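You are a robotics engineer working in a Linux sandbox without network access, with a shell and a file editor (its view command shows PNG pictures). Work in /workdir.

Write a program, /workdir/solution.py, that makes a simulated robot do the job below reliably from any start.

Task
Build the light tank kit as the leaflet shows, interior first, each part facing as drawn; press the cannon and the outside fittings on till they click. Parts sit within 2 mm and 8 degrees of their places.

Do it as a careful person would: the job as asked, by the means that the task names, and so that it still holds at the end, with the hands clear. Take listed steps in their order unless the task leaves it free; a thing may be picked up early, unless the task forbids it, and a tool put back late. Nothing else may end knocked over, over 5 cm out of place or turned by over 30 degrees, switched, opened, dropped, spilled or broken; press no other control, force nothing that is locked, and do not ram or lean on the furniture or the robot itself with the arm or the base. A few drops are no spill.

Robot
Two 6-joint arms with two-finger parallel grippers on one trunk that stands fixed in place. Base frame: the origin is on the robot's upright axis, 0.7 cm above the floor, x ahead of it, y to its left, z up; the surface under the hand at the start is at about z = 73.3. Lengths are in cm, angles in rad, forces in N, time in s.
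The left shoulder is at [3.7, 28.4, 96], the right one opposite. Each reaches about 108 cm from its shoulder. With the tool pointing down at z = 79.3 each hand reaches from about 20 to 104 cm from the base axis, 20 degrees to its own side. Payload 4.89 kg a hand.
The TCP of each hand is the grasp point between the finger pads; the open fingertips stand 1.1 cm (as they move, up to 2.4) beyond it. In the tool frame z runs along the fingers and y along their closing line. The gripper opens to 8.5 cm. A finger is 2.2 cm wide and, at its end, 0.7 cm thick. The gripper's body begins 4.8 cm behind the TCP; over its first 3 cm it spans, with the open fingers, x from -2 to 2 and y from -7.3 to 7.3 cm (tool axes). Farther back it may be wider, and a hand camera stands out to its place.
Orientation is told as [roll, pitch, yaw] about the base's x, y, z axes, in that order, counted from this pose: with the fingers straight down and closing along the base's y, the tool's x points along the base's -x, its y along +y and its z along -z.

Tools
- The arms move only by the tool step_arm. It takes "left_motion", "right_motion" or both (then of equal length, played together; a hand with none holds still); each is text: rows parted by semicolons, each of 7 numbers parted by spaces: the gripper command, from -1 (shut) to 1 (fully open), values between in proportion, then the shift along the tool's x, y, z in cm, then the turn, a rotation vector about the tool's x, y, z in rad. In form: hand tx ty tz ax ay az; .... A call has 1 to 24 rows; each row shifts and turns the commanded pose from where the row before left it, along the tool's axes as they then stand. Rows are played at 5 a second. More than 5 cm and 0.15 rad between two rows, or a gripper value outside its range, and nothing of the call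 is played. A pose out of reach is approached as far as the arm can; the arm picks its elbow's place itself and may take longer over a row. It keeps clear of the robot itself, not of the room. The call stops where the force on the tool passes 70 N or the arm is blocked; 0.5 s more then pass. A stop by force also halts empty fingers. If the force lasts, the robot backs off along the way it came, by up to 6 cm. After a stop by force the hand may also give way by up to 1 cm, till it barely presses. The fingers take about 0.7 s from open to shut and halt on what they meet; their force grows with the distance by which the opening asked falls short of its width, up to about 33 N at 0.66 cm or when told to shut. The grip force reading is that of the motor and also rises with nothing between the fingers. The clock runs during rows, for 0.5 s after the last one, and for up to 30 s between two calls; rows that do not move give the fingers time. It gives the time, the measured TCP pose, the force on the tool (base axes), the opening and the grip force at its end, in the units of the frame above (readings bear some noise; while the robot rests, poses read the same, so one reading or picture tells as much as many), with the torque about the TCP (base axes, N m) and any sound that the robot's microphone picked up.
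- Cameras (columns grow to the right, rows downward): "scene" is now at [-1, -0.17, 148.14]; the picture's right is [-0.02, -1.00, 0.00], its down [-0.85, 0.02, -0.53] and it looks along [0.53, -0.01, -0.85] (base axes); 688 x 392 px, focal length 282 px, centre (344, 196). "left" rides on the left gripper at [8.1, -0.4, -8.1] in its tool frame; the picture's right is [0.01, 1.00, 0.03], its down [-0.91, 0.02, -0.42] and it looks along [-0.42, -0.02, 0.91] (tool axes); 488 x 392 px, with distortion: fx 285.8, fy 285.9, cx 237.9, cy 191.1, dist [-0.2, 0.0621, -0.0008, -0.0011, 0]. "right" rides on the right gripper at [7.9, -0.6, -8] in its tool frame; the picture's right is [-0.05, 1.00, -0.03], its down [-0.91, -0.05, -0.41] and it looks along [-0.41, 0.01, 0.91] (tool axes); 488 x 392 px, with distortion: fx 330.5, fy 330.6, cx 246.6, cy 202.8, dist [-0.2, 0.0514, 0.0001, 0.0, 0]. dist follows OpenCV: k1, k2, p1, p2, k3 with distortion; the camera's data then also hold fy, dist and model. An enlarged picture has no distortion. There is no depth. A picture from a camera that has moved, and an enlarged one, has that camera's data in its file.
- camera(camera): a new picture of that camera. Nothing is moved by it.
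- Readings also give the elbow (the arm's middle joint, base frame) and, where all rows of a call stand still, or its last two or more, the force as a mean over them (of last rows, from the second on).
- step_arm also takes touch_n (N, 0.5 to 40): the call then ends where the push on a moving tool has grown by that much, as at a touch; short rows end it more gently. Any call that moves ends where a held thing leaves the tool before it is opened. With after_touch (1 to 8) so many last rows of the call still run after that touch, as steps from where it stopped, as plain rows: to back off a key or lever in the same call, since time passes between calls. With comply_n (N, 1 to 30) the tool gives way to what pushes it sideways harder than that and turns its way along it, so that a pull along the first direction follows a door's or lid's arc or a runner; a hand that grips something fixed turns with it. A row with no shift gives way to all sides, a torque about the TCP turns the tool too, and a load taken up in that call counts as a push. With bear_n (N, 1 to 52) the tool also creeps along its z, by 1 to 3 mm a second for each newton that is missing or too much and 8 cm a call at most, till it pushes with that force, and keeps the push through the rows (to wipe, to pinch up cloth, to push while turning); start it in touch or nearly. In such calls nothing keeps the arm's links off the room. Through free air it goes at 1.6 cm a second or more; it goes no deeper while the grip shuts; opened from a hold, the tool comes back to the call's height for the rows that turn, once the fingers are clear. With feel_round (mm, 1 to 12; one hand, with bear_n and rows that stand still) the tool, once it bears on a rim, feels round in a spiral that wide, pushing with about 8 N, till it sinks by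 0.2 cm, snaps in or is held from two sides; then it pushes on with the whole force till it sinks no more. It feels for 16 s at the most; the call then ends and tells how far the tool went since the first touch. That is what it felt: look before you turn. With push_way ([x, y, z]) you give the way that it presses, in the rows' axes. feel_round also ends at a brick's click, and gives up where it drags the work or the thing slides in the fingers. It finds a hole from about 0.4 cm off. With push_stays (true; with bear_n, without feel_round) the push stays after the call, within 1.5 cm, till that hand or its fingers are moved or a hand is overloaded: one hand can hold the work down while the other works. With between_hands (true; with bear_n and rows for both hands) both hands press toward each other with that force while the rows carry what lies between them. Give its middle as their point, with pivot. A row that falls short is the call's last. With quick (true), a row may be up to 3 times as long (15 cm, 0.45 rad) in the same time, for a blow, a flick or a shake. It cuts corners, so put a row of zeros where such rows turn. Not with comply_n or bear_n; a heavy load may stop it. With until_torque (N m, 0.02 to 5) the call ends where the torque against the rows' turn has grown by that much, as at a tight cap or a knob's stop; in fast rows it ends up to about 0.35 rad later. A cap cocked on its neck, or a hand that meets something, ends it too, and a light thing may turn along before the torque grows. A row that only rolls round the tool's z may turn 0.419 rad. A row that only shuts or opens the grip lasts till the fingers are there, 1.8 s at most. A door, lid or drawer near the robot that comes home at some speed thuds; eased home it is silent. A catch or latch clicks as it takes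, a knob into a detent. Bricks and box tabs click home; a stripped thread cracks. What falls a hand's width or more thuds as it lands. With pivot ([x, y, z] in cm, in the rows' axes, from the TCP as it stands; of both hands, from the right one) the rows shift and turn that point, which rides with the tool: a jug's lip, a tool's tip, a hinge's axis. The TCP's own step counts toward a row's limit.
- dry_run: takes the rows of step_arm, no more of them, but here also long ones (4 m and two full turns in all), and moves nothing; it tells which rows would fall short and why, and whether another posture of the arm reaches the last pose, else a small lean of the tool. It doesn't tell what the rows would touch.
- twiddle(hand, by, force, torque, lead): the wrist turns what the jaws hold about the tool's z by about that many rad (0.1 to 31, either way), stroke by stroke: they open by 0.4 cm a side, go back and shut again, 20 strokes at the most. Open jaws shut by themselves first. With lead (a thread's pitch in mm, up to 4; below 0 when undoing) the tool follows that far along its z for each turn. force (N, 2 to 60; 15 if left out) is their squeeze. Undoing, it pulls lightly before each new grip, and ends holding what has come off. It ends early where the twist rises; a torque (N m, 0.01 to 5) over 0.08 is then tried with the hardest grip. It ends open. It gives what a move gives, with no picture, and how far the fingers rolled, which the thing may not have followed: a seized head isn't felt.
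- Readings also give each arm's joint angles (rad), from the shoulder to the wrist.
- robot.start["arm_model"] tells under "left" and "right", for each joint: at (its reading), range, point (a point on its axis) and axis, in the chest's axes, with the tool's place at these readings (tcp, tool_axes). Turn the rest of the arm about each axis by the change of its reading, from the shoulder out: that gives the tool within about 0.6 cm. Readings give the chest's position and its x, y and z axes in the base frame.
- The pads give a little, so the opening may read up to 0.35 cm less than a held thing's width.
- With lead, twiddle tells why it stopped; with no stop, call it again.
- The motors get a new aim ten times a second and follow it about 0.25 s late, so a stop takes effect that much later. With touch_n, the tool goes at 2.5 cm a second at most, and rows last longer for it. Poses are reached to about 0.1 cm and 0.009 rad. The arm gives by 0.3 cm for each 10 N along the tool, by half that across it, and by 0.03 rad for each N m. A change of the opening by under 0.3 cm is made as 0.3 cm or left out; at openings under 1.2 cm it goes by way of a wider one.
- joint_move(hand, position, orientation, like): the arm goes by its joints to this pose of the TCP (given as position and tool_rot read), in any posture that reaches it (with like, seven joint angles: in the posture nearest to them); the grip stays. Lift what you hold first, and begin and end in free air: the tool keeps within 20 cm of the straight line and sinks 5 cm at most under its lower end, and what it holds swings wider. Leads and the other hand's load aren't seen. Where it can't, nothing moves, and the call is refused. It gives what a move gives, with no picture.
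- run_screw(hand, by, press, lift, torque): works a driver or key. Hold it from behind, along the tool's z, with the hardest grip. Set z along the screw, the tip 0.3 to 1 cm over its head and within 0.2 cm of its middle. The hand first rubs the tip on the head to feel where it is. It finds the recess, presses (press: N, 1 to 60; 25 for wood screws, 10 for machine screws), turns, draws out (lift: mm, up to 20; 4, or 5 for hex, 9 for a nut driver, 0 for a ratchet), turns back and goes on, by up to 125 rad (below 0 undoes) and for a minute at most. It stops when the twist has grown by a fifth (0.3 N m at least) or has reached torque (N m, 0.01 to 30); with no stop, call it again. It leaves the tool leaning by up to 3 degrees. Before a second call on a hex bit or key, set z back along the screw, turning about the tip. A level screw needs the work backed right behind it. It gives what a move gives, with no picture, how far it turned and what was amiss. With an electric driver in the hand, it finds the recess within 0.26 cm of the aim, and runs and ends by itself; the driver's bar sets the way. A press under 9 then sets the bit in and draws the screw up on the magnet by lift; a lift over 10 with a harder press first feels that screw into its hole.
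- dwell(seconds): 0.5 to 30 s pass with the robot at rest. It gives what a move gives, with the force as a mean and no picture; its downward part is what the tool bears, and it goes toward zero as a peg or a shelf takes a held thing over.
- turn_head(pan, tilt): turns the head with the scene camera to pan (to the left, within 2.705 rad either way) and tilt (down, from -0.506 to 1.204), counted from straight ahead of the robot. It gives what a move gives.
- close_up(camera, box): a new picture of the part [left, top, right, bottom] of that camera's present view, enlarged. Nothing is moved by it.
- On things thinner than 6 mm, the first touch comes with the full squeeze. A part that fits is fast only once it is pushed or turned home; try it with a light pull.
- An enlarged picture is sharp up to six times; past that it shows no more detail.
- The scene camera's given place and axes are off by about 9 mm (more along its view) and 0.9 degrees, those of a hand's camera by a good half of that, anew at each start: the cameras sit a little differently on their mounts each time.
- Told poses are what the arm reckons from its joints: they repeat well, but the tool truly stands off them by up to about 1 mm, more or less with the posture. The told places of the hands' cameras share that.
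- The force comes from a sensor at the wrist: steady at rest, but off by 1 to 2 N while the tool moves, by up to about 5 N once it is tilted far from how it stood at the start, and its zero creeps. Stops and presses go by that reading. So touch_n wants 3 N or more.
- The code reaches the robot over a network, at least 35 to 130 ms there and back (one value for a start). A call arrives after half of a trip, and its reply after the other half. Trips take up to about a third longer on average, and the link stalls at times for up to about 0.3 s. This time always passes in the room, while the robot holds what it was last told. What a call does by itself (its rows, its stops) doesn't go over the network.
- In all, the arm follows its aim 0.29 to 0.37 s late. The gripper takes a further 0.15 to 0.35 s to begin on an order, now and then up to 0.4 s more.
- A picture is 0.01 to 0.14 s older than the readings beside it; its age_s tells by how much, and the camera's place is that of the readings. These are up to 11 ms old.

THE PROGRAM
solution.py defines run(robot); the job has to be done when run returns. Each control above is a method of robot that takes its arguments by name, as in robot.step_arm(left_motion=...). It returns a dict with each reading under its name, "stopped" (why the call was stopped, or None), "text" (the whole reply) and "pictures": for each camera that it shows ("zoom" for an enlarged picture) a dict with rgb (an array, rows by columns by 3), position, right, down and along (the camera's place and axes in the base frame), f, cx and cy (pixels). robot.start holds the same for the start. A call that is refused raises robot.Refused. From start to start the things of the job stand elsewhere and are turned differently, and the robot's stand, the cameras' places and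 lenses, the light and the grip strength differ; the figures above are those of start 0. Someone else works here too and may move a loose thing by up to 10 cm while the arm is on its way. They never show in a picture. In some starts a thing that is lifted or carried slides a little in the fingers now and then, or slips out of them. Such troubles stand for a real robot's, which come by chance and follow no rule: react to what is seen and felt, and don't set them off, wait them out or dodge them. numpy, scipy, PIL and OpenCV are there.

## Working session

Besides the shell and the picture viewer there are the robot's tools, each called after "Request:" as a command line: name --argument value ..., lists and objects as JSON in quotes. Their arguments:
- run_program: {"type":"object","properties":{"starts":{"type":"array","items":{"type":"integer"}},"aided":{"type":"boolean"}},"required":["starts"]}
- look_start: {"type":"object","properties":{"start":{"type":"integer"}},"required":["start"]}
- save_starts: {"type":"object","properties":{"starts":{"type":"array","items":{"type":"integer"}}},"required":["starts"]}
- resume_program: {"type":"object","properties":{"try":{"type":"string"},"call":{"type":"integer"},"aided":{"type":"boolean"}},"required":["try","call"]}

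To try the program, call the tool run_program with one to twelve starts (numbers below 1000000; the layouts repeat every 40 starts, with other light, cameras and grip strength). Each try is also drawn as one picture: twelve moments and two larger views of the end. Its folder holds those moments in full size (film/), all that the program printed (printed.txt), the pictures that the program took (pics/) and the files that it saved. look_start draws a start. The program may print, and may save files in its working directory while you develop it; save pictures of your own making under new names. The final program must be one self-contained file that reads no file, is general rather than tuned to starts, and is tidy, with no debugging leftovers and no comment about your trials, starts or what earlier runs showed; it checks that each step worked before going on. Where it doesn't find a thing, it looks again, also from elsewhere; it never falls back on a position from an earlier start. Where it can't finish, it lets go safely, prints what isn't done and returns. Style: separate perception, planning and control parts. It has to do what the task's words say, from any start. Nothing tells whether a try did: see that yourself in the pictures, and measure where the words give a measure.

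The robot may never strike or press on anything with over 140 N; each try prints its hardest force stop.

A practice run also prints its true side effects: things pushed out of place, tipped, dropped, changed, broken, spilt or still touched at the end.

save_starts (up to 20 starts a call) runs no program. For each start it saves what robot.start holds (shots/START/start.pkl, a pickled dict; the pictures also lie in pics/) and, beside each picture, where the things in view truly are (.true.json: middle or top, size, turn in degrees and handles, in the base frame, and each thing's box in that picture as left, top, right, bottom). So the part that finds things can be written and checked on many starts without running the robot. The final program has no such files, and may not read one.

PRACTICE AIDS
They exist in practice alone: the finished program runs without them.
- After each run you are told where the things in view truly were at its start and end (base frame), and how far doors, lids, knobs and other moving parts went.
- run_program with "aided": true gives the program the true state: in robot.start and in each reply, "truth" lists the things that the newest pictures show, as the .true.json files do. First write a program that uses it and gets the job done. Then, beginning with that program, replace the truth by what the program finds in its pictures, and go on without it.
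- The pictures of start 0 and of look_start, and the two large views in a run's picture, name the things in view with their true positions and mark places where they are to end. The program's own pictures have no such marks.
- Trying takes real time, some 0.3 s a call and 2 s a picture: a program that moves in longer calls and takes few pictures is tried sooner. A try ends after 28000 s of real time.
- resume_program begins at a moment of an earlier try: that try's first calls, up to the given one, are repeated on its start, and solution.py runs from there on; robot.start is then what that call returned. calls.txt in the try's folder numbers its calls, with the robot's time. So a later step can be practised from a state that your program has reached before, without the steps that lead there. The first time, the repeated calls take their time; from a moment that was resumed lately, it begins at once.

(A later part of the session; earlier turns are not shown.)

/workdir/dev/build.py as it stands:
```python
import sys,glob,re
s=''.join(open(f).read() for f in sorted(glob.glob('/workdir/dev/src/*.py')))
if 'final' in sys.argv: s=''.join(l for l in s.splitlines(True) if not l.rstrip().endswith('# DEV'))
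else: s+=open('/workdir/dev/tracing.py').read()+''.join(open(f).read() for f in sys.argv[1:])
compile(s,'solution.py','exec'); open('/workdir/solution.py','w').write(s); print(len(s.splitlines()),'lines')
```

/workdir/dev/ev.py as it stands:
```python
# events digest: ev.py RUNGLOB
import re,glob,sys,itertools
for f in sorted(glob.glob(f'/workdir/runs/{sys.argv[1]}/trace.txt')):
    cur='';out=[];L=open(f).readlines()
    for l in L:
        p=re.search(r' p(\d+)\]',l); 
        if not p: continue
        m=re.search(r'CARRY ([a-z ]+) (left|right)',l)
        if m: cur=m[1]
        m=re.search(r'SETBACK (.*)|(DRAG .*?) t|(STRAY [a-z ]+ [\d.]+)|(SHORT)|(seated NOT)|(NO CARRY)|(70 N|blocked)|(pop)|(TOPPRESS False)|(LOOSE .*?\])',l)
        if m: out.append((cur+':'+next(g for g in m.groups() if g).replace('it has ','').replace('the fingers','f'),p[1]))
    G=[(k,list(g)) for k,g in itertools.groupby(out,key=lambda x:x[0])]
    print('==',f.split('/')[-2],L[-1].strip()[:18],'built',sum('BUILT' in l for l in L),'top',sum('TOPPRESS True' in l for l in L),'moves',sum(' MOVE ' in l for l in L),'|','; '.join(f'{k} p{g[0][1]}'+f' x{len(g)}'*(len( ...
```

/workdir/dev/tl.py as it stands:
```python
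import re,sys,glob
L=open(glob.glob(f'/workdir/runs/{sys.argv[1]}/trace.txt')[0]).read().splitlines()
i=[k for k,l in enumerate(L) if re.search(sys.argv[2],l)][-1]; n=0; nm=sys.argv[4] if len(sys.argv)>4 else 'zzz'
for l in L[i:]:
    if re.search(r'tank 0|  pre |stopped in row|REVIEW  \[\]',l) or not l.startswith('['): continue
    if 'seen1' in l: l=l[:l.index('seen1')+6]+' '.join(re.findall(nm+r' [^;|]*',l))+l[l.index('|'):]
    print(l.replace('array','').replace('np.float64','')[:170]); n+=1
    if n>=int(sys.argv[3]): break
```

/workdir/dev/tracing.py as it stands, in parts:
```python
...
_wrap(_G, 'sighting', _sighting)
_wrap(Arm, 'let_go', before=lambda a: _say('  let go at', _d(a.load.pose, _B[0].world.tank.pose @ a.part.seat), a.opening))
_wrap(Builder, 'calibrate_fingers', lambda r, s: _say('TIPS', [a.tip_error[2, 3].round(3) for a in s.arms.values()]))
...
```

Request:
run_program --starts '[88,89,90,91,92,93,94,95]' --aided true

```text
start 88: the program ran to its end; ended at 220 s after 83 calls; force stops 0; side effects: tk gearbox is still touched; picture: runs/034_start88/film.png
truly, at the start (base frame, cm): tank lower hull middle [67.3, -24.5, 77.0], turned -87.0 degrees; model gearbox middle [80.1, 2.4, 76.2], turned 85.0 degrees; model seat middle [53.7, -21.0, 76.3], turned 54.0 degrees; shell bin middle [74.5, -45.9, 76.3], turned -116.0 degrees; model engine middle [68.7, -72.0, 75.4], turned -115.0 degrees; model radiator middle [68.1, -43.6, 76.2], turned -105.0 degrees; model fuel cell middle [78.3, 9.4, 76.2], turned -15.0 degrees; tank nose deck middle [52.3, -65.8, 75.2], turned -99.0 degrees; tank turret deck middle [69.6, -3.5, 75.6], turned -95.0 degrees; tank grille deck middle [66.5, -51.5, 75.3], turned 85.0 degrees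; tank exhaust deck middle [70.0, 5.6, 75.7], turned -95.0 degrees; tank turret middle [53.3, -48.5, 76.1], turned 11.0 degrees; model cannon middle [57.9, -4.2, 75.3], turned 93.0 degrees; tank cupola middle [52.8, -36.2, 75.2], turned 128.0 degrees; model searchlight middle [59.0, -42.0, 75.1], turned -58.0 degrees; round tank hatch middle [55.2, 2.2, 75.1], turned -82.0 degrees
truly, at the end (base frame, cm): tank lower hull middle [67.3, -24.5, 77.0], turned -87.0 degrees; model gearbox middle [67.9, -33.3, 77.8], turned -87.0 degrees; model seat middle [53.7, -21.0, 76.3], turned 54.0 degrees; shell bin middle [74.5, -45.9, 76.3], turned -116.0 degrees; model radiator middle [68.1, -43.6, 76.2], turned -105.0 degrees; model fuel cell middle [78.3, 9.4, 76.2], turned -15.0 degrees; tank turret deck middle [69.6, -3.5, 75.6], turned -95.0 degrees; tank grille deck middle [66.5, -51.5, 75.3], turned 85.0 degrees; tank exhaust deck middle [70.0, 5.6, 75.7], turned -95.0 degrees; tank turret middle [53.3, -48.5, 76.1], turned 11.0 degrees; model cannon middle [57.9, -4.2, 75.3], turned 93.0 degrees; tank cupola middle [52.8, -36.2, 75.2], turned 128.0 degrees; model searchlight middle [59.0, -42.0, 75.1], turned -58.0 degrees; round tank hatch middle [55.2, 2.2, 75.1], turned -82.0 degrees; model locker middle [78.5, -4.2, 75.2], turned -62.0 degrees; model fuel drum middle [82.2, -2.6, 75.3], turned -55.0 degrees
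Error olution.py", line 2688, in new
    if before: before(*a, **k)
               ~~~~~~^^^^^^^^^
TypeError: <lambda>() takes 1 positional argument but 2 were given

start 89: the program ran to its end; ended at 208 s after 78 calls; force stops 0; side effects: tk gearbox is still touched; picture: runs/034_start89/film.png
truly, at the start (base frame, cm): tank lower hull middle [80.6, 8.0, 77.8], turned 100.0 degrees; model gearbox middle [82.4, 31.4, 76.9], turned 25.0 degrees; model seat middle [56.5, 29.2, 76.6], turned 175.0 degrees; shell bin middle [79.5, -38.1, 76.2], turned 162.0 degrees; model engine middle [87.0, -18.8, 77.0], turned 143.0 degrees; model radiator middle [64.9, -3.3, 77.0], turned 177.0 degrees; model fuel cell middle [84.4, 37.3, 76.9], turned -103.0 degrees; tank nose deck middle [77.6, -18.6, 76.4], turned -86.0 degrees; tank turret deck middle [89.8, -43.5, 75.5], turned -16.0 degrees; tank grille deck middle [77.1, -28.0, 76.1], turned 122.0 degrees; tank exhaust deck middle [74.8, 25.8, 76.5], turned 91.0 degrees; tank turret middle [73.9, 34.2, 76.8], turned -166.0 degrees; model cannon middle [66.9, 22.0, 76.1], turned 97.0 degrees; tank cupola middle [67.2, 6.7, 75.9], turned 118.0 degrees; model searchlight middle [69.8, -38.4, 75.4], turned -24.0 degrees; round tank hatch middle [57.1, 23.8, 74.9], turned 115.0 degrees
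truly, at the end (base frame, cm): tank lower hull middle [80.6, 8.0, 77.8], turned 100.0 degrees; model gearbox middle [79.0, 16.9, 78.6], turned -80.0 degrees; model seat middle [56.5, 29.2, 76.6], turned 175.0 degrees; shell bin middle [79.5, -38.1, 76.2], turned 162.0 degrees; model engine middle [87.0, -18.8, 77.0], turned 143.0 degrees; model radiator middle [64.9, -3.3, 77.0], turned 177.0 degrees; model fuel cell middle [84.4, 37.3, 76.9], turned -103.0 degrees; tank nose deck middle [77.6, -18.6, 76.4], turned -86.0 degrees; tank turret deck middle [89.8, -43.5, 75.5], turned -16.0 degrees; tank grille deck middle [77.1, -28.0, 76.1], turned 122.0 degrees; tank exhaust deck middle [74.8, 25.8, 76.5], turned 91.0 degrees; tank turret middle [73.9, 34.2, 76.8], turned -166.0 degrees; model cannon middle [66.9, 22.0, 76.1], turned 97.0 degrees; tank cupola middle [67.2, 6.7, 75.9], turned 118.0 degrees; model searchlight middle [69.8, -38.4, 75.4], turned -24.0 degrees; round tank hatch middle [57.1, 23.8, 74.9], turned 115.0 degrees
Error olution.py", line 2688, in new
    if before: before(*a, **k)
               ~~~~~~^^^^^^^^^
TypeError: <lambda>() takes 1 positional argument but 2 were given

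start 90: the program ran to its end; ended at 202 s after 85 calls; force stops 0; side effects: tk gearbox is still touched; picture: runs/034_start90/film.png
truly, at the start (base frame, cm): tank lower hull middle [63.6, -0.7, 77.0], turned -95.0 degrees; model gearbox middle [71.5, 24.7, 76.1], turned -76.0 degrees; model seat middle [44.9, -17.6, 76.3], turned -174.0 degrees; shell bin middle [67.1, -31.2, 76.2], turned 2.0 degrees; model engine middle [50.1, -31.3, 76.2], turned -130.0 degrees; model radiator middle [44.7, -3.6, 76.2], turned 83.0 degrees; model fuel cell middle [73.2, 30.6, 76.1], turned 93.0 degrees; tank nose deck middle [60.5, -22.3, 75.6], turned -4.0 degrees; tank turret deck middle [63.0, 20.5, 75.6], turned 88.0 degrees; tank grille deck middle [62.1, -36.6, 75.3], turned -112.0 degrees; tank exhaust deck middle [62.1, 28.5, 75.7], turned 83.0 degrees; tank turret middle [58.1, -47.5, 75.2], turned -153.0 degrees; model cannon middle [54.4, 18.4, 75.3], turned 82.0 degrees; tank cupola middle [50.4, 2.6, 75.2], turned -29.0 degrees; model searchlight middle [71.7, -46.2, 74.6], turned -57.0 degrees; round tank hatch middle [74.6, 13.4, 75.0], turned 96.0 degrees
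truly, at the end (base frame, cm): tank lower hull middle [63.6, -0.7, 77.0], turned -95.0 degrees; model gearbox middle [62.8, -9.5, 77.8], turned -95.0 degrees; model seat middle [44.9, -17.6, 76.3], turned -174.0 degrees; shell bin middle [67.1, -31.2, 76.2], turned 2.0 degrees; model engine middle [50.1, -31.3, 76.2], turned -130.0 degrees; model radiator middle [44.7, -3.6, 76.2], turned 83.0 degrees; model fuel cell middle [73.2, 30.6, 76.1], turned 93.0 degrees; tank nose deck middle [60.5, -22.3, 75.6], turned -4.0 degrees; tank turret deck middle [63.0, 20.5, 75.6], turned 88.0 degrees; tank grille deck middle [62.1, -36.6, 75.3], turned -112.0 degrees; tank exhaust deck middle [62.1, 28.5, 75.7], turned 83.0 degrees; tank turret middle [58.1, -47.5, 75.2], turned -153.0 degrees; model cannon middle [54.4, 18.4, 75.3], turned 82.0 degrees; tank cupola middle [50.4, 2.6, 75.2], turned -29.0 degrees; model searchlight middle [71.7, -46.2, 74.6], turned -57.0 degrees; round tank hatch middle [74.6, 13.4, 75.0], turned 96.0 degrees
Error olution.py", line 2688, in new
    if before: before(*a, **k)
               ~~~~~~^^^^^^^^^
TypeError: <lambda>() takes 1 positional argument but 2 were given

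start 91: the program ran to its end; ended at 207 s after 86 calls; force stops 0; side effects: tk gearbox is still touched; picture: runs/034_start91/film.png
truly, at the start (base frame, cm): tank lower hull middle [57.8, 1.5, 76.8], turned 71.0 degrees; model gearbox middle [61.7, 35.5, 76.0], turned -72.0 degrees; model seat middle [65.9, 39.2, 76.2], turned -102.0 degrees; shell bin middle [51.5, -22.9, 76.1], turned 119.0 degrees; model engine middle [69.2, -17.1, 76.1], turned 45.0 degrees; model radiator middle [54.3, 20.4, 76.1], turned 134.0 degrees; model fuel cell middle [61.2, 40.4, 76.0], turned 116.0 degrees; tank nose deck middle [51.1, 34.7, 75.5], turned -76.0 degrees; tank turret deck middle [60.1, -25.9, 75.5], turned -88.0 degrees; tank grille deck middle [53.9, 26.8, 75.2], turned 96.0 degrees; tank exhaust deck middle [59.8, -18.4, 75.6], turned -84.0 degrees; tank turret middle [51.4, -40.5, 75.1], turned 53.0 degrees; model cannon middle [44.9, 25.2, 75.2], turned 87.0 degrees; tank cupola middle [40.6, 40.0, 75.1], turned 171.0 degrees; model searchlight middle [73.5, -28.2, 74.9], turned 16.0 degrees; round tank hatch middle [64.5, 19.5, 74.9], turned 62.0 degrees
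truly, at the end (base frame, cm): tank lower hull middle [57.8, 1.5, 76.8], turned 71.0 degrees; model gearbox middle [60.6, 9.8, 77.7], turned 72.0 degrees; model seat middle [65.9, 39.2, 76.2], turned -102.0 degrees; shell bin middle [51.5, -22.9, 76.1], turned 119.0 degrees; model engine middle [69.2, -17.1, 76.1], turned 45.0 degrees; model radiator middle [54.3, 20.4, 76.1], turned 134.0 degrees; model fuel cell middle [61.2, 40.4, 76.0], turned 116.0 degrees; tank nose deck middle [51.1, 34.7, 75.5], turned -76.0 degrees; tank turret deck middle [60.1, -25.9, 75.5], turned -88.0 degrees; tank grille deck middle [53.9, 26.8, 75.2], turned 96.0 degrees; tank exhaust deck middle [59.8, -18.4, 75.6], turned -84.0 degrees; tank turret middle [51.4, -40.5, 75.1], turned 53.0 degrees; model cannon middle [44.9, 25.2, 75.2], turned 87.0 degrees; tank cupola middle [40.6, 40.0, 75.1], turned 171.0 degrees; model searchlight middle [73.5, -28.2, 74.9], turned 16.0 degrees; round tank hatch middle [64.5, 19.5, 74.9], turned 62.0 degrees
Error olution.py", line 2688, in new
    if before: before(*a, **k)
               ~~~~~~^^^^^^^^^
TypeError: <lambda>() takes 1 positional argument but 2 were given

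start 92: the program ran to its end; ended at 205 s after 84 calls; force stops 0; side effects: tk gearbox is still touched; picture: runs/034_start92/film.png
truly, at the start (base frame, cm): tank lower hull middle [55.3, -4.1, 77.8], turned 78.0 degrees; model gearbox middle [63.0, 21.8, 77.0], turned 89.0 degrees; model seat middle [37.5, 13.5, 77.2], turned 89.0 degrees; shell bin middle [53.5, -39.1, 77.1], turned 22.0 degrees; model engine middle [60.4, -27.1, 77.1], turned 41.0 degrees; model radiator middle [63.5, 27.8, 77.1], turned -69.0 degrees; model fuel cell middle [37.0, -13.6, 77.0], turned -38.0 degrees; tank nose deck middle [50.5, -50.5, 75.7], turned 89.0 degrees; tank turret deck middle [55.0, 23.4, 76.5], turned -105.0 degrees; tank grille deck middle [54.7, 14.2, 76.2], turned 96.0 degrees; tank exhaust deck middle [45.4, -30.5, 76.6], turned -81.0 degrees; tank turret middle [37.1, -24.1, 77.0], turned -90.0 degrees; model cannon middle [44.1, 16.5, 76.2], turned -84.0 degrees; tank cupola middle [40.8, 32.6, 76.1], turned 174.0 degrees; model searchlight middle [41.1, -45.3, 75.5], turned -90.0 degrees; round tank hatch middle [64.9, 14.9, 76.0], turned 57.0 degrees
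truly, at the end (base frame, cm): tank lower hull middle [55.3, -4.1, 77.8], turned 78.0 degrees; model gearbox middle [57.0, 4.2, 78.7], turned 79.0 degrees; model seat middle [37.5, 13.5, 77.2], turned 89.0 degrees; shell bin middle [53.5, -39.1, 77.1], turned 22.0 degrees; model engine middle [60.4, -27.1, 77.1], turned 41.0 degrees; model radiator middle [63.5, 27.8, 77.1], turned -69.0 degrees; model fuel cell middle [37.0, -13.6, 77.0], turned -38.0 degrees; tank nose deck middle [50.5, -50.5, 75.7], turned 89.0 degrees; tank turret deck middle [55.0, 23.4, 76.5], turned -105.0 degrees; tank grille deck middle [54.7, 14.2, 76.2], turned 96.0 degrees; tank exhaust deck middle [45.4, -30.5, 76.6], turned -81.0 degrees; tank turret middle [37.1, -24.1, 77.0], turned -90.0 degrees; model cannon middle [44.1, 16.5, 76.2], turned -84.0 degrees; tank cupola middle [40.8, 32.6, 76.1], turned 174.0 degrees; model searchlight middle [41.1, -45.3, 75.5], turned -90.0 degrees; round tank hatch middle [64.9, 14.9, 76.0], turned 57.0 degrees
Error olution.py", line 2688, in new
    if before: before(*a, **k)
               ~~~~~~^^^^^^^^^
TypeError: <lambda>() takes 1 positional argument but 2 were given

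start 93: the program ran to its end; ended at 215 s after 80 calls; force stops 0; side effects: tk gearbox is still touched; picture: runs/034_start93/film.png
truly, at the start (base frame, cm): tank lower hull middle [75.6, 1.6, 77.7], turned -90.0 degrees; model gearbox middle [82.9, 29.8, 76.9], turned 137.0 degrees; model seat middle [54.2, 31.1, 76.6], turned 49.0 degrees; shell bin middle [88.8, -32.2, 77.0], turned -155.0 degrees; model engine middle [86.5, -21.3, 76.9], turned 137.0 degrees; model radiator middle [65.3, 5.3, 76.9], turned -174.0 degrees; model fuel cell middle [79.5, 37.2, 76.9], turned 75.0 degrees; tank nose deck middle [79.9, -37.5, 76.1], turned 84.0 degrees; tank turret deck middle [61.9, -26.9, 76.3], turned 64.0 degrees; tank grille deck middle [71.6, 33.9, 76.0], turned -100.0 degrees; tank exhaust deck middle [72.1, 23.8, 76.4], turned -86.0 degrees; tank turret middle [74.5, -20.5, 76.8], turned -174.0 degrees; model cannon middle [63.0, 23.4, 76.0], turned 91.0 degrees; tank cupola middle [55.7, 18.7, 75.7], turned -179.0 degrees; model searchlight middle [71.7, -44.0, 75.3], turned -177.0 degrees; round tank hatch middle [76.0, 18.2, 75.8], turned -54.0 degrees
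truly, at the end (base frame, cm): tank lower hull middle [75.6, 1.6, 77.7], turned -90.0 degrees; model gearbox middle [75.5, -7.1, 78.5], turned 89.0 degrees; model seat middle [54.2, 31.1, 76.6], turned 49.0 degrees; shell bin middle [88.8, -32.2, 77.0], turned -155.0 degrees; model engine middle [86.5, -21.3, 76.9], turned 137.0 degrees; model radiator middle [65.3, 5.3, 76.9], turned -174.0 degrees; tank nose deck middle [79.9, -37.5, 76.1], turned 84.0 degrees; tank turret deck middle [61.9, -26.9, 76.3], turned 64.0 degrees; tank grille deck middle [71.6, 33.9, 76.0], turned -100.0 degrees; tank exhaust deck middle [72.1, 23.8, 76.4], turned -86.0 degrees; tank turret middle [74.5, -20.5, 76.8], turned -174.0 degrees; model cannon middle [63.0, 23.4, 76.0], turned 91.0 degrees; tank cupola middle [55.7, 18.7, 75.7], turned -179.0 degrees; model searchlight middle [71.7, -44.0, 75.3], turned -177.0 degrees; round tank hatch middle [76.0, 18.2, 75.8], turned -54.0 degrees; model locker middle [79.7, 25.4, 75.9], turned 101.0 degrees
Error olution.py", line 2688, in new
    if before: before(*a, **k)
               ~~~~~~^^^^^^^^^
TypeError: <lambda>() takes 1 positional argument but 2 were given

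start 94: the program ran to its end; ended at 276 s after 107 calls; force stops 0; side effects: tk gearbox is still touched; picture: runs/034_start94/film.png
truly, at the start (base frame, cm): tank lower hull middle [77.5, -1.6, 78.0], turned -82.0 degrees; model gearbox middle [83.7, 25.4, 77.2], turned -24.0 degrees; model seat middle [84.7, 39.1, 76.5], turned 120.0 degrees; shell bin middle [72.6, -48.2, 76.5], turned -47.0 degrees; model engine middle [86.3, -25.9, 77.3], turned 35.0 degrees; model radiator middle [84.1, 33.8, 77.3], turned 152.0 degrees; model fuel cell middle [64.6, -5.5, 77.2], turned 16.0 degrees; tank nose deck middle [75.9, -32.9, 76.7], turned -107.0 degrees; tank turret deck middle [76.0, -24.5, 76.7], turned 87.0 degrees; tank grille deck middle [74.2, 20.3, 76.4], turned 91.0 degrees; tank exhaust deck middle [74.0, 29.7, 76.8], turned 100.0 degrees; tank turret middle [61.8, -36.5, 77.2], turned -83.0 degrees; model cannon middle [65.8, 20.8, 76.4], turned -93.0 degrees; tank cupola middle [60.7, 32.5, 76.3], turned 151.0 degrees; model searchlight middle [87.1, 14.7, 76.2], turned 109.0 degrees; round tank hatch middle [87.2, -34.1, 76.2], turned 41.0 degrees
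truly, at the end (base frame, cm): tank lower hull middle [77.5, -1.6, 78.0], turned -82.0 degrees; model gearbox middle [78.7, -9.8, 78.8], turned -82.0 degrees; model seat middle [84.7, 39.1, 76.5], turned 120.0 degrees; shell bin middle [72.6, -48.2, 76.5], turned -47.0 degrees; model engine middle [86.3, -25.9, 77.3], turned 35.0 degrees; model radiator middle [84.1, 33.8, 77.3], turned 152.0 degrees; model fuel cell middle [64.6, -5.5, 77.2], turned 16.0 degrees; tank nose deck middle [75.9, -32.9, 76.7], turned -107.0 degrees; tank turret deck middle [76.0, -24.5, 76.7], turned 87.0 degrees; tank grille deck middle [74.2, 20.3, 76.4], turned 91.0 degrees; tank exhaust deck middle [74.0, 29.7, 76.8], turned 100.0 degrees; tank turret middle [61.8, -36.5, 77.2], turned -83.0 degrees; model cannon middle [65.8, 20.8, 76.4], turned -93.0 degrees; tank cupola middle [60.7, 32.5, 76.3], turned 151.0 degrees; model searchlight middle [87.1, 14.7, 76.2], turned 109.0 degrees; round tank hatch middle [87.2, -34.1, 76.2], turned 41.0 degrees
Error olution.py", line 2688, in new
    if before: before(*a, **k)
               ~~~~~~^^^^^^^^^
TypeError: <lambda>() takes 1 positional argument but 2 were given

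start 95: the program ran to its end; ended at 206 s after 85 calls; force stops 0; side effects: tk gearbox is still touched; picture: runs/034_start95/film.png
truly, at the start (base frame, cm): tank lower hull middle [48.1, -0.1, 76.6], turned -157.0 degrees; model gearbox middle [58.5, 30.4, 75.7], turned 59.0 degrees; model seat middle [32.1, 37.2, 75.9], turned -174.0 degrees; shell bin middle [38.2, -23.7, 75.9], turned 179.0 degrees; model engine middle [63.4, -28.0, 75.8], turned -24.0 degrees; model radiator middle [58.6, 36.9, 75.8], turned -95.0 degrees; model fuel cell middle [32.0, -14.1, 74.9], turned -166.0 degrees; tank nose deck middle [49.0, 33.8, 75.2], turned -77.0 degrees; tank turret deck middle [48.8, 24.6, 75.2], turned 81.0 degrees; tank grille deck middle [47.7, -32.4, 74.9], turned -33.0 degrees; tank exhaust deck middle [49.5, -19.8, 75.3], turned 41.0 degrees; tank turret middle [39.3, -42.4, 74.8], turned -85.0 degrees; model cannon middle [39.4, 20.9, 74.9], turned 122.0 degrees; tank cupola middle [31.1, 17.7, 73.9], turned -165.0 degrees; model searchlight middle [60.9, -36.7, 74.2], turned 82.0 degrees; round tank hatch middle [45.8, 18.1, 74.6], turned -10.0 degrees
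truly, at the end (base frame, cm): tank lower hull middle [48.1, -0.1, 76.6], turned -157.0 degrees; model gearbox middle [39.9, -3.5, 77.4], turned 23.0 degrees; model seat middle [32.1, 37.2, 75.9], turned -174.0 degrees; shell bin middle [38.2, -23.7, 75.9], turned 179.0 degrees; model engine middle [63.4, -28.0, 75.8], turned -24.0 degrees; model radiator middle [58.6, 36.9, 75.8], turned -95.0 degrees; model fuel cell middle [32.0, -14.1, 74.9], turned -166.0 degrees; tank nose deck middle [49.0, 33.8, 75.2], turned -77.0 degrees; tank turret deck middle [48.8, 24.6, 75.2], turned 81.0 degrees; tank grille deck middle [47.7, -32.4, 74.9], turned -33.0 degrees; tank exhaust deck middle [49.5, -19.8, 75.3], turned 41.0 degrees; tank turret middle [39.3, -42.4, 74.8], turned -85.0 degrees; model cannon middle [39.4, 20.9, 74.9], turned 122.0 degrees; tank cupola middle [31.1, 17.7, 73.9], turned -165.0 degrees; model searchlight middle [60.9, -36.7, 74.2], turned 82.0 degrees; round tank hatch middle [45.8, 18.1, 74.6], turned -10.0 degrees
Error olution.py", line 2688, in new
    if before: before(*a, **k)
               ~~~~~~^^^^^^^^^
TypeError: <lambda>() takes 1 positional argument but 2 were given
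```

```bash
cd /workdir/dev && sed -i "s/_wrap(Arm, 'let_go', before=lambda a: _say('  let go at', _d(a.load.pose, _B\[0\].world.tank.pose @ a.part.seat), a.opening))/_wrap(Arm, 'let_go', before=lambda a, *o: _say('  let go at', _d(a.load.pose, _B[0].world.tank.pose @ a.part.seat), a.opening, np.round(o, 2)))/" tracing.py && grep -n "let_go" tracing.py && python build.py; rm -rf /workdir/runs/034*
```

```text
61:_wrap(Arm, 'let_go', before=lambda a, *o: _say('  let go at', _d(a.load.pose, _B[0].world.tank.pose @ a.part.seat), a.opening, np.round(o, 2)))
2728 lines
```

Request:
run_program --starts '[88,89,90,91,92,93,94,95]' --aided true

```text
start 88: the program ran to its end; ended at 1122 s after 508 calls; force stops 0; side effects: none; picture: runs/035_start88/film.png
truly, at the start (base frame, cm): tank lower hull middle [67.3, -24.5, 77.0], turned -87.0 degrees; model gearbox middle [80.1, 2.4, 76.2], turned 85.0 degrees; model seat middle [53.7, -21.0, 76.3], turned 54.0 degrees; shell bin middle [74.5, -45.9, 76.3], turned -116.0 degrees; model engine middle [68.7, -72.0, 75.4], turned -115.0 degrees; model radiator middle [68.1, -43.6, 76.2], turned -105.0 degrees; model fuel cell middle [78.3, 9.4, 76.2], turned -15.0 degrees; tank nose deck middle [52.3, -65.8, 75.2], turned -99.0 degrees; tank turret deck middle [69.6, -3.5, 75.6], turned -95.0 degrees; tank grille deck middle [66.5, -51.5, 75.3], turned 85.0 degrees; tank exhaust deck middle [70.0, 5.6, 75.7], turned -95.0 degrees; tank turret middle [53.3, -48.5, 76.1], turned 11.0 degrees; model cannon middle [57.9, -4.2, 75.3], turned 93.0 degrees; tank cupola middle [52.8, -36.2, 75.2], turned 128.0 degrees; model searchlight middle [59.0, -42.0, 75.1], turned -58.0 degrees; round tank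 hatch middle [55.2, 2.2, 75.1], turned -82.0 degrees
truly, at the end (base frame, cm): tank lower hull middle [67.3, -24.4, 77.0], turned -87.0 degrees; model gearbox middle [67.9, -33.3, 77.8], turned -86.0 degrees; model seat middle [67.7, -29.9, 78.0], turned -87.0 degrees; model fuel cell middle [66.8, -14.4, 77.8], turned -87.0 degrees; tank nose deck middle [67.8, -32.8, 80.3], turned -87.0 degrees; tank turret deck middle [67.5, -26.6, 80.3], turned -87.0 degrees; tank grille deck middle [67.1, -20.7, 79.9], turned -86.0 degrees; tank exhaust deck middle [66.8, -15.1, 80.3], turned -87.0 degrees; tank turret middle [67.6, -27.7, 82.6], turned -87.0 degrees; model cannon middle [67.9, -34.8, 82.5], turned -87.0 degrees; tank cupola middle [68.4, -25.4, 84.6], turned 138.0 degrees; model searchlight middle [65.8, -28.0, 84.8], turned -86.0 degrees; round tank hatch middle [70.9, -33.2, 81.6], turned -110.0 degrees; model locker middle [73.6, -26.3, 79.9], turned -86.0 degrees; model fuel drum middle [60.7, -16.1, 80.3], turned 94.0 degrees; model locker middle [61.4, -27.0, 79.9], turned 93.0 degrees

start 89: the program ran to its end; ended at 1495 s after 664 calls; force stops 0; side effects: none; picture: runs/035_start89/film.png
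truly, at the start (base frame, cm): tank lower hull middle [80.6, 8.0, 77.8], turned 100.0 degrees; model gearbox middle [82.4, 31.4, 76.9], turned 25.0 degrees; model seat middle [56.5, 29.2, 76.6], turned 175.0 degrees; shell bin middle [79.5, -38.1, 76.2], turned 162.0 degrees; model engine middle [87.0, -18.8, 77.0], turned 143.0 degrees; model radiator middle [64.9, -3.3, 77.0], turned 177.0 degrees; model fuel cell middle [84.4, 37.3, 76.9], turned -103.0 degrees; tank nose deck middle [77.6, -18.6, 76.4], turned -86.0 degrees; tank turret deck middle [89.8, -43.5, 75.5], turned -16.0 degrees; tank grille deck middle [77.1, -28.0, 76.1], turned 122.0 degrees; tank exhaust deck middle [74.8, 25.8, 76.5], turned 91.0 degrees; tank turret middle [73.9, 34.2, 76.8], turned -166.0 degrees; model cannon middle [66.9, 22.0, 76.1], turned 97.0 degrees; tank cupola middle [67.2, 6.7, 75.9], turned 118.0 degrees; model searchlight middle [69.8, -38.4, 75.4], turned -24.0 degrees; round tank hatch middle [57.1, 23.8, 74.9], turned 115.0 degrees
truly, at the end (base frame, cm): tank lower hull middle [80.5, 8.0, 77.8], turned 100.0 degrees; model gearbox middle [79.0, 16.7, 78.6], turned -80.0 degrees; model seat middle [79.5, 13.4, 78.8], turned 100.0 degrees; model radiator middle [82.0, 0.0, 78.7], turned -80.0 degrees; model fuel cell middle [82.4, -2.0, 78.6], turned 101.0 degrees; tank nose deck middle [79.0, 16.4, 81.0], turned 100.0 degrees; tank turret deck middle [80.1, 10.2, 81.0], turned 100.0 degrees; tank grille deck middle [81.2, 4.3, 80.7], turned 100.0 degrees; tank exhaust deck middle [82.2, -1.3, 81.1], turned 100.0 degrees; tank turret middle [79.9, 11.2, 83.4], turned 100.0 degrees; model cannon middle [78.7, 18.3, 83.3], turned 99.0 degrees; tank cupola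 middle [79.4, 8.8, 85.4], turned 145.0 degrees; model searchlight middle [81.4, 11.7, 85.8], turned 100.0 degrees; round tank hatch middle [75.8, 16.3, 82.4], turned 120.0 degrees; model locker middle [74.1, 9.1, 80.6], turned -80.0 degrees; model fuel drum middle [76.0, -1.8, 81.1], turned 100.0 degrees

start 90: the program ran to its end; ended at 1228 s after 566 calls; force stops 0; side effects: none; picture: runs/035_start90/film.png
truly, at the start (base frame, cm): tank lower hull middle [63.6, -0.7, 77.0], turned -95.0 degrees; model gearbox middle [71.5, 24.7, 76.1], turned -76.0 degrees; model seat middle [44.9, -17.6, 76.3], turned -174.0 degrees; shell bin middle [67.1, -31.2, 76.2], turned 2.0 degrees; model engine middle [50.1, -31.3, 76.2], turned -130.0 degrees; model radiator middle [44.7, -3.6, 76.2], turned 83.0 degrees; model fuel cell middle [73.2, 30.6, 76.1], turned 93.0 degrees; tank nose deck middle [60.5, -22.3, 75.6], turned -4.0 degrees; tank turret deck middle [63.0, 20.5, 75.6], turned 88.0 degrees; tank grille deck middle [62.1, -36.6, 75.3], turned -112.0 degrees; tank exhaust deck middle [62.1, 28.5, 75.7], turned 83.0 degrees; tank turret middle [58.1, -47.5, 75.2], turned -153.0 degrees; model cannon middle [54.4, 18.4, 75.3], turned 82.0 degrees; tank cupola middle [50.4, 2.6, 75.2], turned -29.0 degrees; model searchlight middle [71.7, -46.2, 74.6], turned -57.0 degrees; round tank hatch middle [74.6, 13.4, 75.0], turned 96.0 degrees
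truly, at the end (base frame, cm): tank lower hull middle [63.6, -0.7, 77.0], turned -95.0 degrees; model gearbox middle [62.9, -9.5, 77.8], turned -95.0 degrees; model radiator middle [64.3, 7.2, 77.9], turned 85.0 degrees; model fuel cell middle [64.5, 9.3, 77.8], turned 85.0 degrees; tank nose deck middle [62.9, -9.1, 80.2], turned -95.0 degrees; tank turret deck middle [63.4, -2.9, 80.2], turned -95.0 degrees; tank grille deck middle [63.9, 2.9, 79.9], turned -95.0 degrees; tank exhaust deck middle [64.5, 8.5, 80.3], turned -95.0 degrees; tank turret middle [63.3, -4.0, 82.6], turned -95.0 degrees; model cannon middle [62.7, -11.1, 82.4], turned -95.0 degrees; tank cupola middle [64.5, -1.9, 84.5], turned -5.0 degrees; model searchlight middle [61.6, -4.1, 84.8], turned -95.0 degrees; round tank hatch middle [65.8, -9.8, 81.5], turned 59.0 degrees; model locker middle [69.5, -3.4, 79.8], turned -95.0 degrees; model fuel drum middle [58.3, 8.5, 80.3], turned -95.0 degrees; model locker middle [57.4, -2.4, 79.8], turned 85.0 degrees

start 91: the program ran to its end; ended at 1231 s after 572 calls; force stops 0; side effects: none; picture: runs/035_start91/film.png
truly, at the start (base frame, cm): tank lower hull middle [57.8, 1.5, 76.8], turned 71.0 degrees; model gearbox middle [61.7, 35.5, 76.0], turned -72.0 degrees; model seat middle [65.9, 39.2, 76.2], turned -102.0 degrees; shell bin middle [51.5, -22.9, 76.1], turned 119.0 degrees; model engine middle [69.2, -17.1, 76.1], turned 45.0 degrees; model radiator middle [54.3, 20.4, 76.1], turned 134.0 degrees; model fuel cell middle [61.2, 40.4, 76.0], turned 116.0 degrees; tank nose deck middle [51.1, 34.7, 75.5], turned -76.0 degrees; tank turret deck middle [60.1, -25.9, 75.5], turned -88.0 degrees;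 tank grille deck middle [53.9, 26.8, 75.2], turned 96.0 degrees; tank exhaust deck middle [59.8, -18.4, 75.6], turned -84.0 degrees; tank turret middle [51.4, -40.5, 75.1], turned 53.0 degrees; model cannon middle [44.9, 25.2, 75.2], turned 87.0 degrees; tank cupola middle [40.6, 40.0, 75.1], turned 171.0 degrees; model searchlight middle [73.5, -28.2, 74.9], turned 16.0 degrees; round tank hatch middle [64.5, 19.5, 74.9], turned 62.0 degrees
truly, at the end (base frame, cm): tank lower hull middle [57.9, 1.5, 76.8], turned 71.0 degrees; model gearbox middle [60.6, 9.8, 77.7], turned 72.0 degrees; model seat middle [59.6, 6.6, 77.8], turned 72.0 degrees; model engine middle [56.6, -2.4, 77.7], turned 71.0 degrees; model radiator middle [55.3, -5.9, 77.7], turned 71.0 degrees; model fuel cell middle [54.7, -7.9, 77.7], turned 71.0 degrees; tank nose deck middle [60.5, 9.4, 80.1], turned 71.0 degrees; tank turret deck middle [58.5, 3.6, 80.1], turned 71.0 degrees; tank grille deck middle [56.7, -1.9, 79.8], turned 71.0 degrees; tank exhaust deck middle [54.9, -7.2, 80.1], turned 72.0 degrees; tank turret middle [58.9, 4.7, 82.4], turned 72.0 degrees; model cannon middle [61.1, 11.3, 82.3], turned 72.0 degrees; tank cupola middle [57.3, 2.8, 84.3], turned 117.0 degrees; model searchlight middle [60.7, 4.3, 84.6], turned 72.0 degrees; round tank hatch middle [57.8, 10.9, 81.4], turned 100.0 degrees; model locker middle [52.8, 5.5, 79.7], turned -108.0 degrees

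start 92: the program ran to its end; ended at 1222 s after 562 calls; force stops 0; side effects: none; picture: runs/035_start92/film.png
truly, at the start (base frame, cm): tank lower hull middle [55.3, -4.1, 77.8], turned 78.0 degrees; model gearbox middle [63.0, 21.8, 77.0], turned 89.0 degrees; model seat middle [37.5, 13.5, 77.2], turned 89.0 degrees; shell bin middle [53.5, -39.1, 77.1], turned 22.0 degrees; model engine middle [60.4, -27.1, 77.1], turned 41.0 degrees; model radiator middle [63.5, 27.8, 77.1], turned -69.0 degrees; model fuel cell middle [37.0, -13.6, 77.0], turned -38.0 degrees; tank nose deck middle [50.5, -50.5, 75.7], turned 89.0 degrees; tank turret deck middle [55.0, 23.4, 76.5], turned -105.0 degrees; tank grille deck middle [54.7, 14.2, 76.2], turned 96.0 degrees; tank exhaust deck middle [45.4, -30.5, 76.6], turned -81.0 degrees; tank turret middle [37.1, -24.1, 77.0], turned -90.0 degrees; model cannon middle [44.1, 16.5, 76.2], turned -84.0 degrees; tank cupola middle [40.8, 32.6, 76.1], turned 174.0 degrees; model searchlight middle [41.1, -45.3, 75.5], turned -90.0 degrees; round tank hatch middle [64.9, 14.9, 76.0], turned 57.0 degrees
truly, at the end (base frame, cm): tank lower hull middle [55.3, -4.1, 77.8], turned 78.0 degrees; model gearbox middle [57.1, 4.1, 78.6], turned 78.0 degrees; model radiator middle [53.8, -11.6, 78.7], turned -102.0 degrees; tank nose deck middle [56.9, 3.8, 81.0], turned 79.0 degrees; tank turret deck middle [55.7, -2.1, 81.0], turned 78.0 degrees; tank grille deck middle [54.6, -7.6, 80.7], turned 78.0 degrees; tank exhaust deck middle [53.5, -12.9, 81.0], turned 78.0 degrees; tank turret middle [55.9, -1.1, 83.2], turned 78.0 degrees; model cannon middle [57.3, 5.6, 83.1], turned 79.0 degrees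; tank cupola middle [54.6, -3.0, 85.1], turned 169.0 degrees; model searchlight middle [57.6, -1.2, 85.4], turned 80.0 degrees; round tank hatch middle [54.1, 4.8, 82.2], turned 90.0 degrees; model locker middle [50.0, -0.9, 80.6], turned -101.0 degrees; model fuel drum middle [47.9, -11.2, 81.0], turned 79.0 degrees; model locker middle [61.5, -3.3, 80.6], turned 78.0 degrees; model fuel drum middle [59.4, -13.5, 81.0], turned 78.0 degrees

start 93: the program ran to its end; ended at 1393 s after 585 calls; force stops 0; side effects: none; picture: runs/035_start93/film.png
truly, at the start (base frame, cm): tank lower hull middle [75.6, 1.6, 77.7], turned -90.0 degrees; model gearbox middle [82.9, 29.8, 76.9], turned 137.0 degrees; model seat middle [54.2, 31.1, 76.6], turned 49.0 degrees; shell bin middle [88.8, -32.2, 77.0], turned -155.0 degrees; model engine middle [86.5, -21.3, 76.9], turned 137.0 degrees; model radiator middle [65.3, 5.3, 76.9], turned -174.0 degrees; model fuel cell middle [79.5, 37.2, 76.9], turned 75.0 degrees; tank nose deck middle [79.9, -37.5, 76.1], turned 84.0 degrees; tank turret deck middle [61.9, -26.9, 76.3], turned 64.0 degrees; tank grille deck middle [71.6, 33.9, 76.0], turned -100.0 degrees; tank exhaust deck middle [72.1, 23.8, 76.4], turned -86.0 degrees; tank turret middle [74.5, -20.5, 76.8], turned -174.0 degrees; model cannon middle [63.0, 23.4, 76.0], turned 91.0 degrees; tank cupola middle [55.7, 18.7, 75.7], turned -179.0 degrees; model searchlight middle [71.7, -44.0, 75.3], turned -177.0 degrees; round tank hatch middle [76.0, 18.2, 75.8], turned -54.0 degrees
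truly, at the end (base frame, cm): tank lower hull middle [75.4, 1.6, 77.7], turned -90.0 degrees; model gearbox middle [75.4, -7.1, 78.5], turned 90.0 degrees; model seat middle [75.4, -3.8, 78.7], turned -90.0 degrees; shell bin middle [75.4, 0.3, 78.6], turned -90.0 degrees; model engine middle [75.4, 5.8, 78.6], turned -90.0 degrees; model radiator middle [75.4, 9.6, 78.6], turned 90.0 degrees; tank nose deck middle [75.4, -6.7, 80.9], turned -90.0 degrees; tank turret deck middle [75.4, -0.6, 80.9], turned -90.0 degrees; tank grille deck middle [75.4, 5.3, 80.6], turned -90.0 degrees; tank exhaust deck middle [75.4, 10.9, 81.0], turned -91.0 degrees; tank turret middle [75.4, -1.6, 83.3], turned -90.0 degrees; model cannon middle [75.4, -8.7, 83.1], turned -90.0 degrees; tank cupola middle [76.3, 0.6, 85.2], turned 176.0 degrees; model searchlight middle [73.6, -1.9, 85.5], turned -90.0 degrees; round tank hatch middle [78.4, -7.2, 82.2], turned -32.0 degrees; model locker middle [69.4, -0.6, 80.5], turned 90.0 degrees

start 94: the program ran to its end; ended at 1391 s after 606 calls; force stops 0; side effects: none; picture: runs/035_start94/film.png
truly, at the start (base frame, cm): tank lower hull middle [77.5, -1.6, 78.0], turned -82.0 degrees; model gearbox middle [83.7, 25.4, 77.2], turned -24.0 degrees; model seat middle [84.7, 39.1, 76.5], turned 120.0 degrees; shell bin middle [72.6, -48.2, 76.5], turned -47.0 degrees; model engine middle [86.3, -25.9, 77.3], turned 35.0 degrees; model radiator middle [84.1, 33.8, 77.3], turned 152.0 degrees; model fuel cell middle [64.6, -5.5, 77.2], turned 16.0 degrees; tank nose deck middle [75.9, -32.9, 76.7], turned -107.0 degrees; tank turret deck middle [76.0, -24.5, 76.7], turned 87.0 degrees; tank grille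 deck middle [74.2, 20.3, 76.4], turned 91.0 degrees; tank exhaust deck middle [74.0, 29.7, 76.8], turned 100.0 degrees; tank turret middle [61.8, -36.5, 77.2], turned -83.0 degrees; model cannon middle [65.8, 20.8, 76.4], turned -93.0 degrees; tank cupola middle [60.7, 32.5, 76.3], turned 151.0 degrees; model searchlight middle [87.1, 14.7, 76.2], turned 109.0 degrees; round tank hatch middle [87.2, -34.1, 76.2], turned 41.0 degrees
truly, at the end (base frame, cm): tank lower hull middle [77.6, -1.6, 78.0], turned -82.0 degrees; model gearbox middle [78.7, -9.8, 78.8], turned -82.0 degrees; model seat middle [78.3, -6.7, 79.0], turned -81.0 degrees; model radiator middle [76.5, 5.8, 78.9], turned 98.0 degrees; model fuel cell middle [76.2, 7.8, 78.8], turned 99.0 degrees; tank nose deck middle [78.8, -9.5, 81.1], turned -82.0 degrees; tank turret deck middle [77.9, -3.7, 81.1], turned -82.0 degrees; tank grille deck middle [77.0, 1.8, 80.8], turned -82.0 degrees; tank exhaust deck middle [76.3, 7.1, 81.2], turned -82.0 degrees; tank turret middle [78.1, -4.8, 83.3], turned -82.0 degrees; model cannon middle [79.0, -11.4, 83.2], turned -82.0 degrees; tank cupola middle [78.7, -2.5, 85.2], turned 143.0 degrees; model searchlight middle [76.4, -5.2, 85.4], turned -82.0 degrees; round tank hatch middle [81.7, -9.5, 82.3], turned 61.0 degrees; model locker middle [72.2, -4.5, 80.7], turned -81.0 degrees; model fuel drum middle [70.7, 5.7, 81.2], turned 98.0 degrees

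start 95: the program ran to its end; ended at 1114 s after 425 calls; force stops 0; side effects: none; picture: runs/035_start95/film.png
truly, at the start (base frame, cm): tank lower hull middle [48.1, -0.1, 76.6], turned -157.0 degrees; model gearbox middle [58.5, 30.4, 75.7], turned 59.0 degrees; model seat middle [32.1, 37.2, 75.9], turned -174.0 degrees; shell bin middle [38.2, -23.7, 75.9], turned 179.0 degrees; model engine middle [63.4, -28.0, 75.8], turned -24.0 degrees; model radiator middle [58.6, 36.9, 75.8], turned -95.0 degrees; model fuel cell middle [32.0, -14.1, 74.9], turned -166.0 degrees; tank nose deck middle [49.0, 33.8, 75.2], turned -77.0 degrees; tank turret deck middle [48.8, 24.6, 75.2], turned 81.0 degrees; tank grille deck middle [47.7, -32.4, 74.9], turned -33.0 degrees; tank exhaust deck middle [49.5, -19.8, 75.3], turned 41.0 degrees; tank turret middle [39.3, -42.4, 74.8], turned -85.0 degrees; model cannon middle [39.4, 20.9, 74.9], turned 122.0 degrees; tank cupola middle [31.1, 17.7, 73.9], turned -165.0 degrees; model searchlight middle [60.9, -36.7, 74.2], turned 82.0 degrees; round tank hatch middle [45.8, 18.1, 74.6], turned -10.0 degrees
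truly, at the end (base frame, cm): tank lower hull middle [48.1, -0.1, 76.6], turned -157.0 degrees; model gearbox middle [39.9, -3.5, 77.4], turned 23.0 degrees; model engine middle [52.0, 1.6, 77.5], turned 23.0 degrees; model radiator middle [55.5, 3.1, 77.5], turned -157.0 degrees; model fuel cell middle [57.4, 3.9, 77.4], turned -158.0 degrees; tank nose deck middle [40.3, -3.3, 79.9], turned -157.0 degrees; tank turret deck middle [46.0, -0.9, 79.9], turned -157.0 degrees; tank grille deck middle [47.7, -32.4, 74.9], turned -33.0 degrees; tank exhaust deck middle [66.3, 0.2, 74.9], turned 1.0 degrees; tank turret middle [39.3, -42.4, 74.8], turned -85.0 degrees; model cannon middle [39.4, 20.9, 74.9], turned 122.0 degrees; tank cupola middle [31.1, 17.7, 73.9], turned -165.0 degrees; model searchlight middle [60.9, -36.7, 74.2], turned 82.0 degrees; round tank hatch middle [45.8, 18.1, 74.6], turned -10.0 degrees; model locker middle [56.9, 24.0, 74.8], turned 99.0 degrees; model fuel drum middle [39.6, -15.0, 74.9], turned 142.0 degrees
Error     if _N[0] > _LIM[0]: raise RuntimeError('dev picture limit')
                        ^^^^^^^^^^^^^^^^^^^^^^^^^^^^^^^^^^^^^^^
RuntimeError: dev picture limit
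```

```bash
cd /workdir/dev; python ev.py '035*' | cut -c1-420; python tl.py 035_start95 'BUILT' 40 | cut -c1-200
```

```text
== 035_start88 [1347 p160] END built 19 top 0 moves 3 | 
== 035_start89 [1747 p208] END built 19 top 1 moves 7 | searchlight:moved p111; searchlight:seated NOT p126; hatch:f did not get hold of it p137 x2; hatch:seated NOT p164
== 035_start90 [1428 p189] END built 19 top 0 moves 4 | nose deck:moved p72; drum:SHORT p160 x2
== 035_start91 [1439 p191] END built 19 top 0 moves 5 | seat:moved p43
== 035_start92 [1452 p172] END built 19 top 3 moves 3 | seat:seated NOT p45; seat:STRAY seat 0.42 p49; hatch:seated NOT p131
== 035_start93 [1526 p184] END built 19 top 1 moves 6 | gearbox:moved p31
== 035_start94 [1535 p189] END built 19 top 0 moves 6 | turret deck:moved p78
== 035_start95 [1515 p192] END built 8 top 0 moves 2 | exhaust deck:slipped from f p84 x2; exhaust deck:NO CARRY p133; exhaust deck:there is no way to take it p133; exhaust deck:STRAY exhaust deck 0.48 p149; exhaust deck:NO CARRY p151; exhaust deck:there is no way to take it p151; exhaust deck:STRAY exhaust deck 0.42 p167; exhaust deck:NO CARRY p169; exhaust deck:there is no way to take it p169; exhaust deck:STRAY ex
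[ 599 p81] BUILT turret deck rss265/269
[ 609 p83]  seen2 exhaust deck 0.71 [ 49.4 -19.7  75.3] t0 | unseen []
[ 616 p83] CARRY exhaust deck right c2.2 t0/0 X z0.94 w5.58 f0.00 o1.1 SEAT
[ 624 p84]   held 5.60 [ 0.07 -0.    0.04] [0. 0. 0.]deg
[ 629 p84]   let go at [8.16 9.84 4.11] [ -0.2   0.  -84.5]deg 0.0 []
[ 630 p84] SETBACK it has slipped from the fingers
[ 652 p96]  seen1 | unseen []
[ 666 p98]  seen2 exhaust deck 0.70 [ 55.3 -17.8  75.3] t179 | unseen []
[ 676 p100]  seen4 exhaust deck 0.67 [ 55.3 -17.7  75.3] t179 | unseen []
[ 691 p102] CARRY exhaust deck right c3.8 t29/60 X z1.66 w5.58 f0.00 o1.1 MOVE [ 55.4  -15.71  78.84]
[ 703 p103]   held 5.60 [-0.06  0.   -0.02] [0. 0. 0.]deg
[ 713 p103]   let go at [ 9.06 18.5   0.43] [ 88.5 -17.9 -17.9]deg 5.6 []
[ 727 p105]  seen2 exhaust deck 0.69 [ 55.5 -15.7  78.9] t90 | unseen []
[ 734 p107]  seen4 exhaust deck 0.68 [ 55.5 -15.8  78.9] t90 | unseen []
[ 743 p109] CARRY exhaust deck right c4.3 t60/30 X z0.91 w5.58 f0.00 o1.1 MOVE [ 55.4  -15.71  75.24]
[ 754 p110]   held 5.60 [-0.07  0.   -0.01] [0. 0. 0.]deg
[ 762 p110]   let go at [ 8.63 17.14 -4.57] [ 0.2 -0.  22.2]deg 5.6 []
[ 773 p112]  seen2 exhaust deck 0.67 [ 55.4 -15.6  75.2] t0 | unseen []
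[ 783 p114] CARRY exhaust deck right c2.2 t0/0 X z0.94 w5.58 f0.00 o1.1 SEAT
[ 792 p115]   held 5.60 [-0.05 -0.   -0.05] [0. 0. 0.]deg
[ 797 p115]   let go at [0.08 0.   3.95] [ 0.  -0.2  0.3]deg 0.0 []
[ 798 p115] SETBACK it has slipped from the fingers
[ 822 p127]  seen1 | unseen []
[ 844 p129]  seen2 exhaust deck 0.39 [66.   0.2 74.6] t173 | unseen []
[ 860 p131]  seen4 exhaust deck 0.45 [66.3  0.2 74.8] t167 | unseen []
[ 877 p133]  TOUCH exhaust deck ('left', ([66.46,  0.21, 78.1 ]), (0.0))
[ 910 p133]  TOUCH exhaust deck ('left', ([66.46,  0.21, 78.1 ]), (0.0))
[ 946 p133]  NO CARRY
[ 946 p133] SETBACK there is no way to take it
[ 985 p145]  seen1 | unseen []
[1004 p147]  seen2 exhaust deck 0.41 [66.   0.2 74.7] t172 | unseen []
[1020 p149]  seen4 exhaust deck 0.38 [66.1  0.1 74.7] t172 | unseen []
[1036 p149]  STRAY exhaust deck 0.48 (([66.3,  0.2, 74.8]), ([ 0.22, -0.02, -0.97]))
[1062 p151]  TOUCH exhaust deck ('left', ([66.47,  0.19, 78.12]), (0.0))
[1099 p151]  TOUCH exhaust deck ('left', ([66.47,  0.19, 78.12]), (0.0))
[1141 p151]  NO CARRY
[1141 p151] SETBACK there is no way to take it
[1180 p163]  seen1 | unseen []
[1200 p165]  seen2 exhaust deck 0.40 [66.   0.2 74.7] t173 | unseen []
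[1218 p167]  seen4 exhaust deck 0.34 [66.1  0.3 74.7] t172 | unseen []
```

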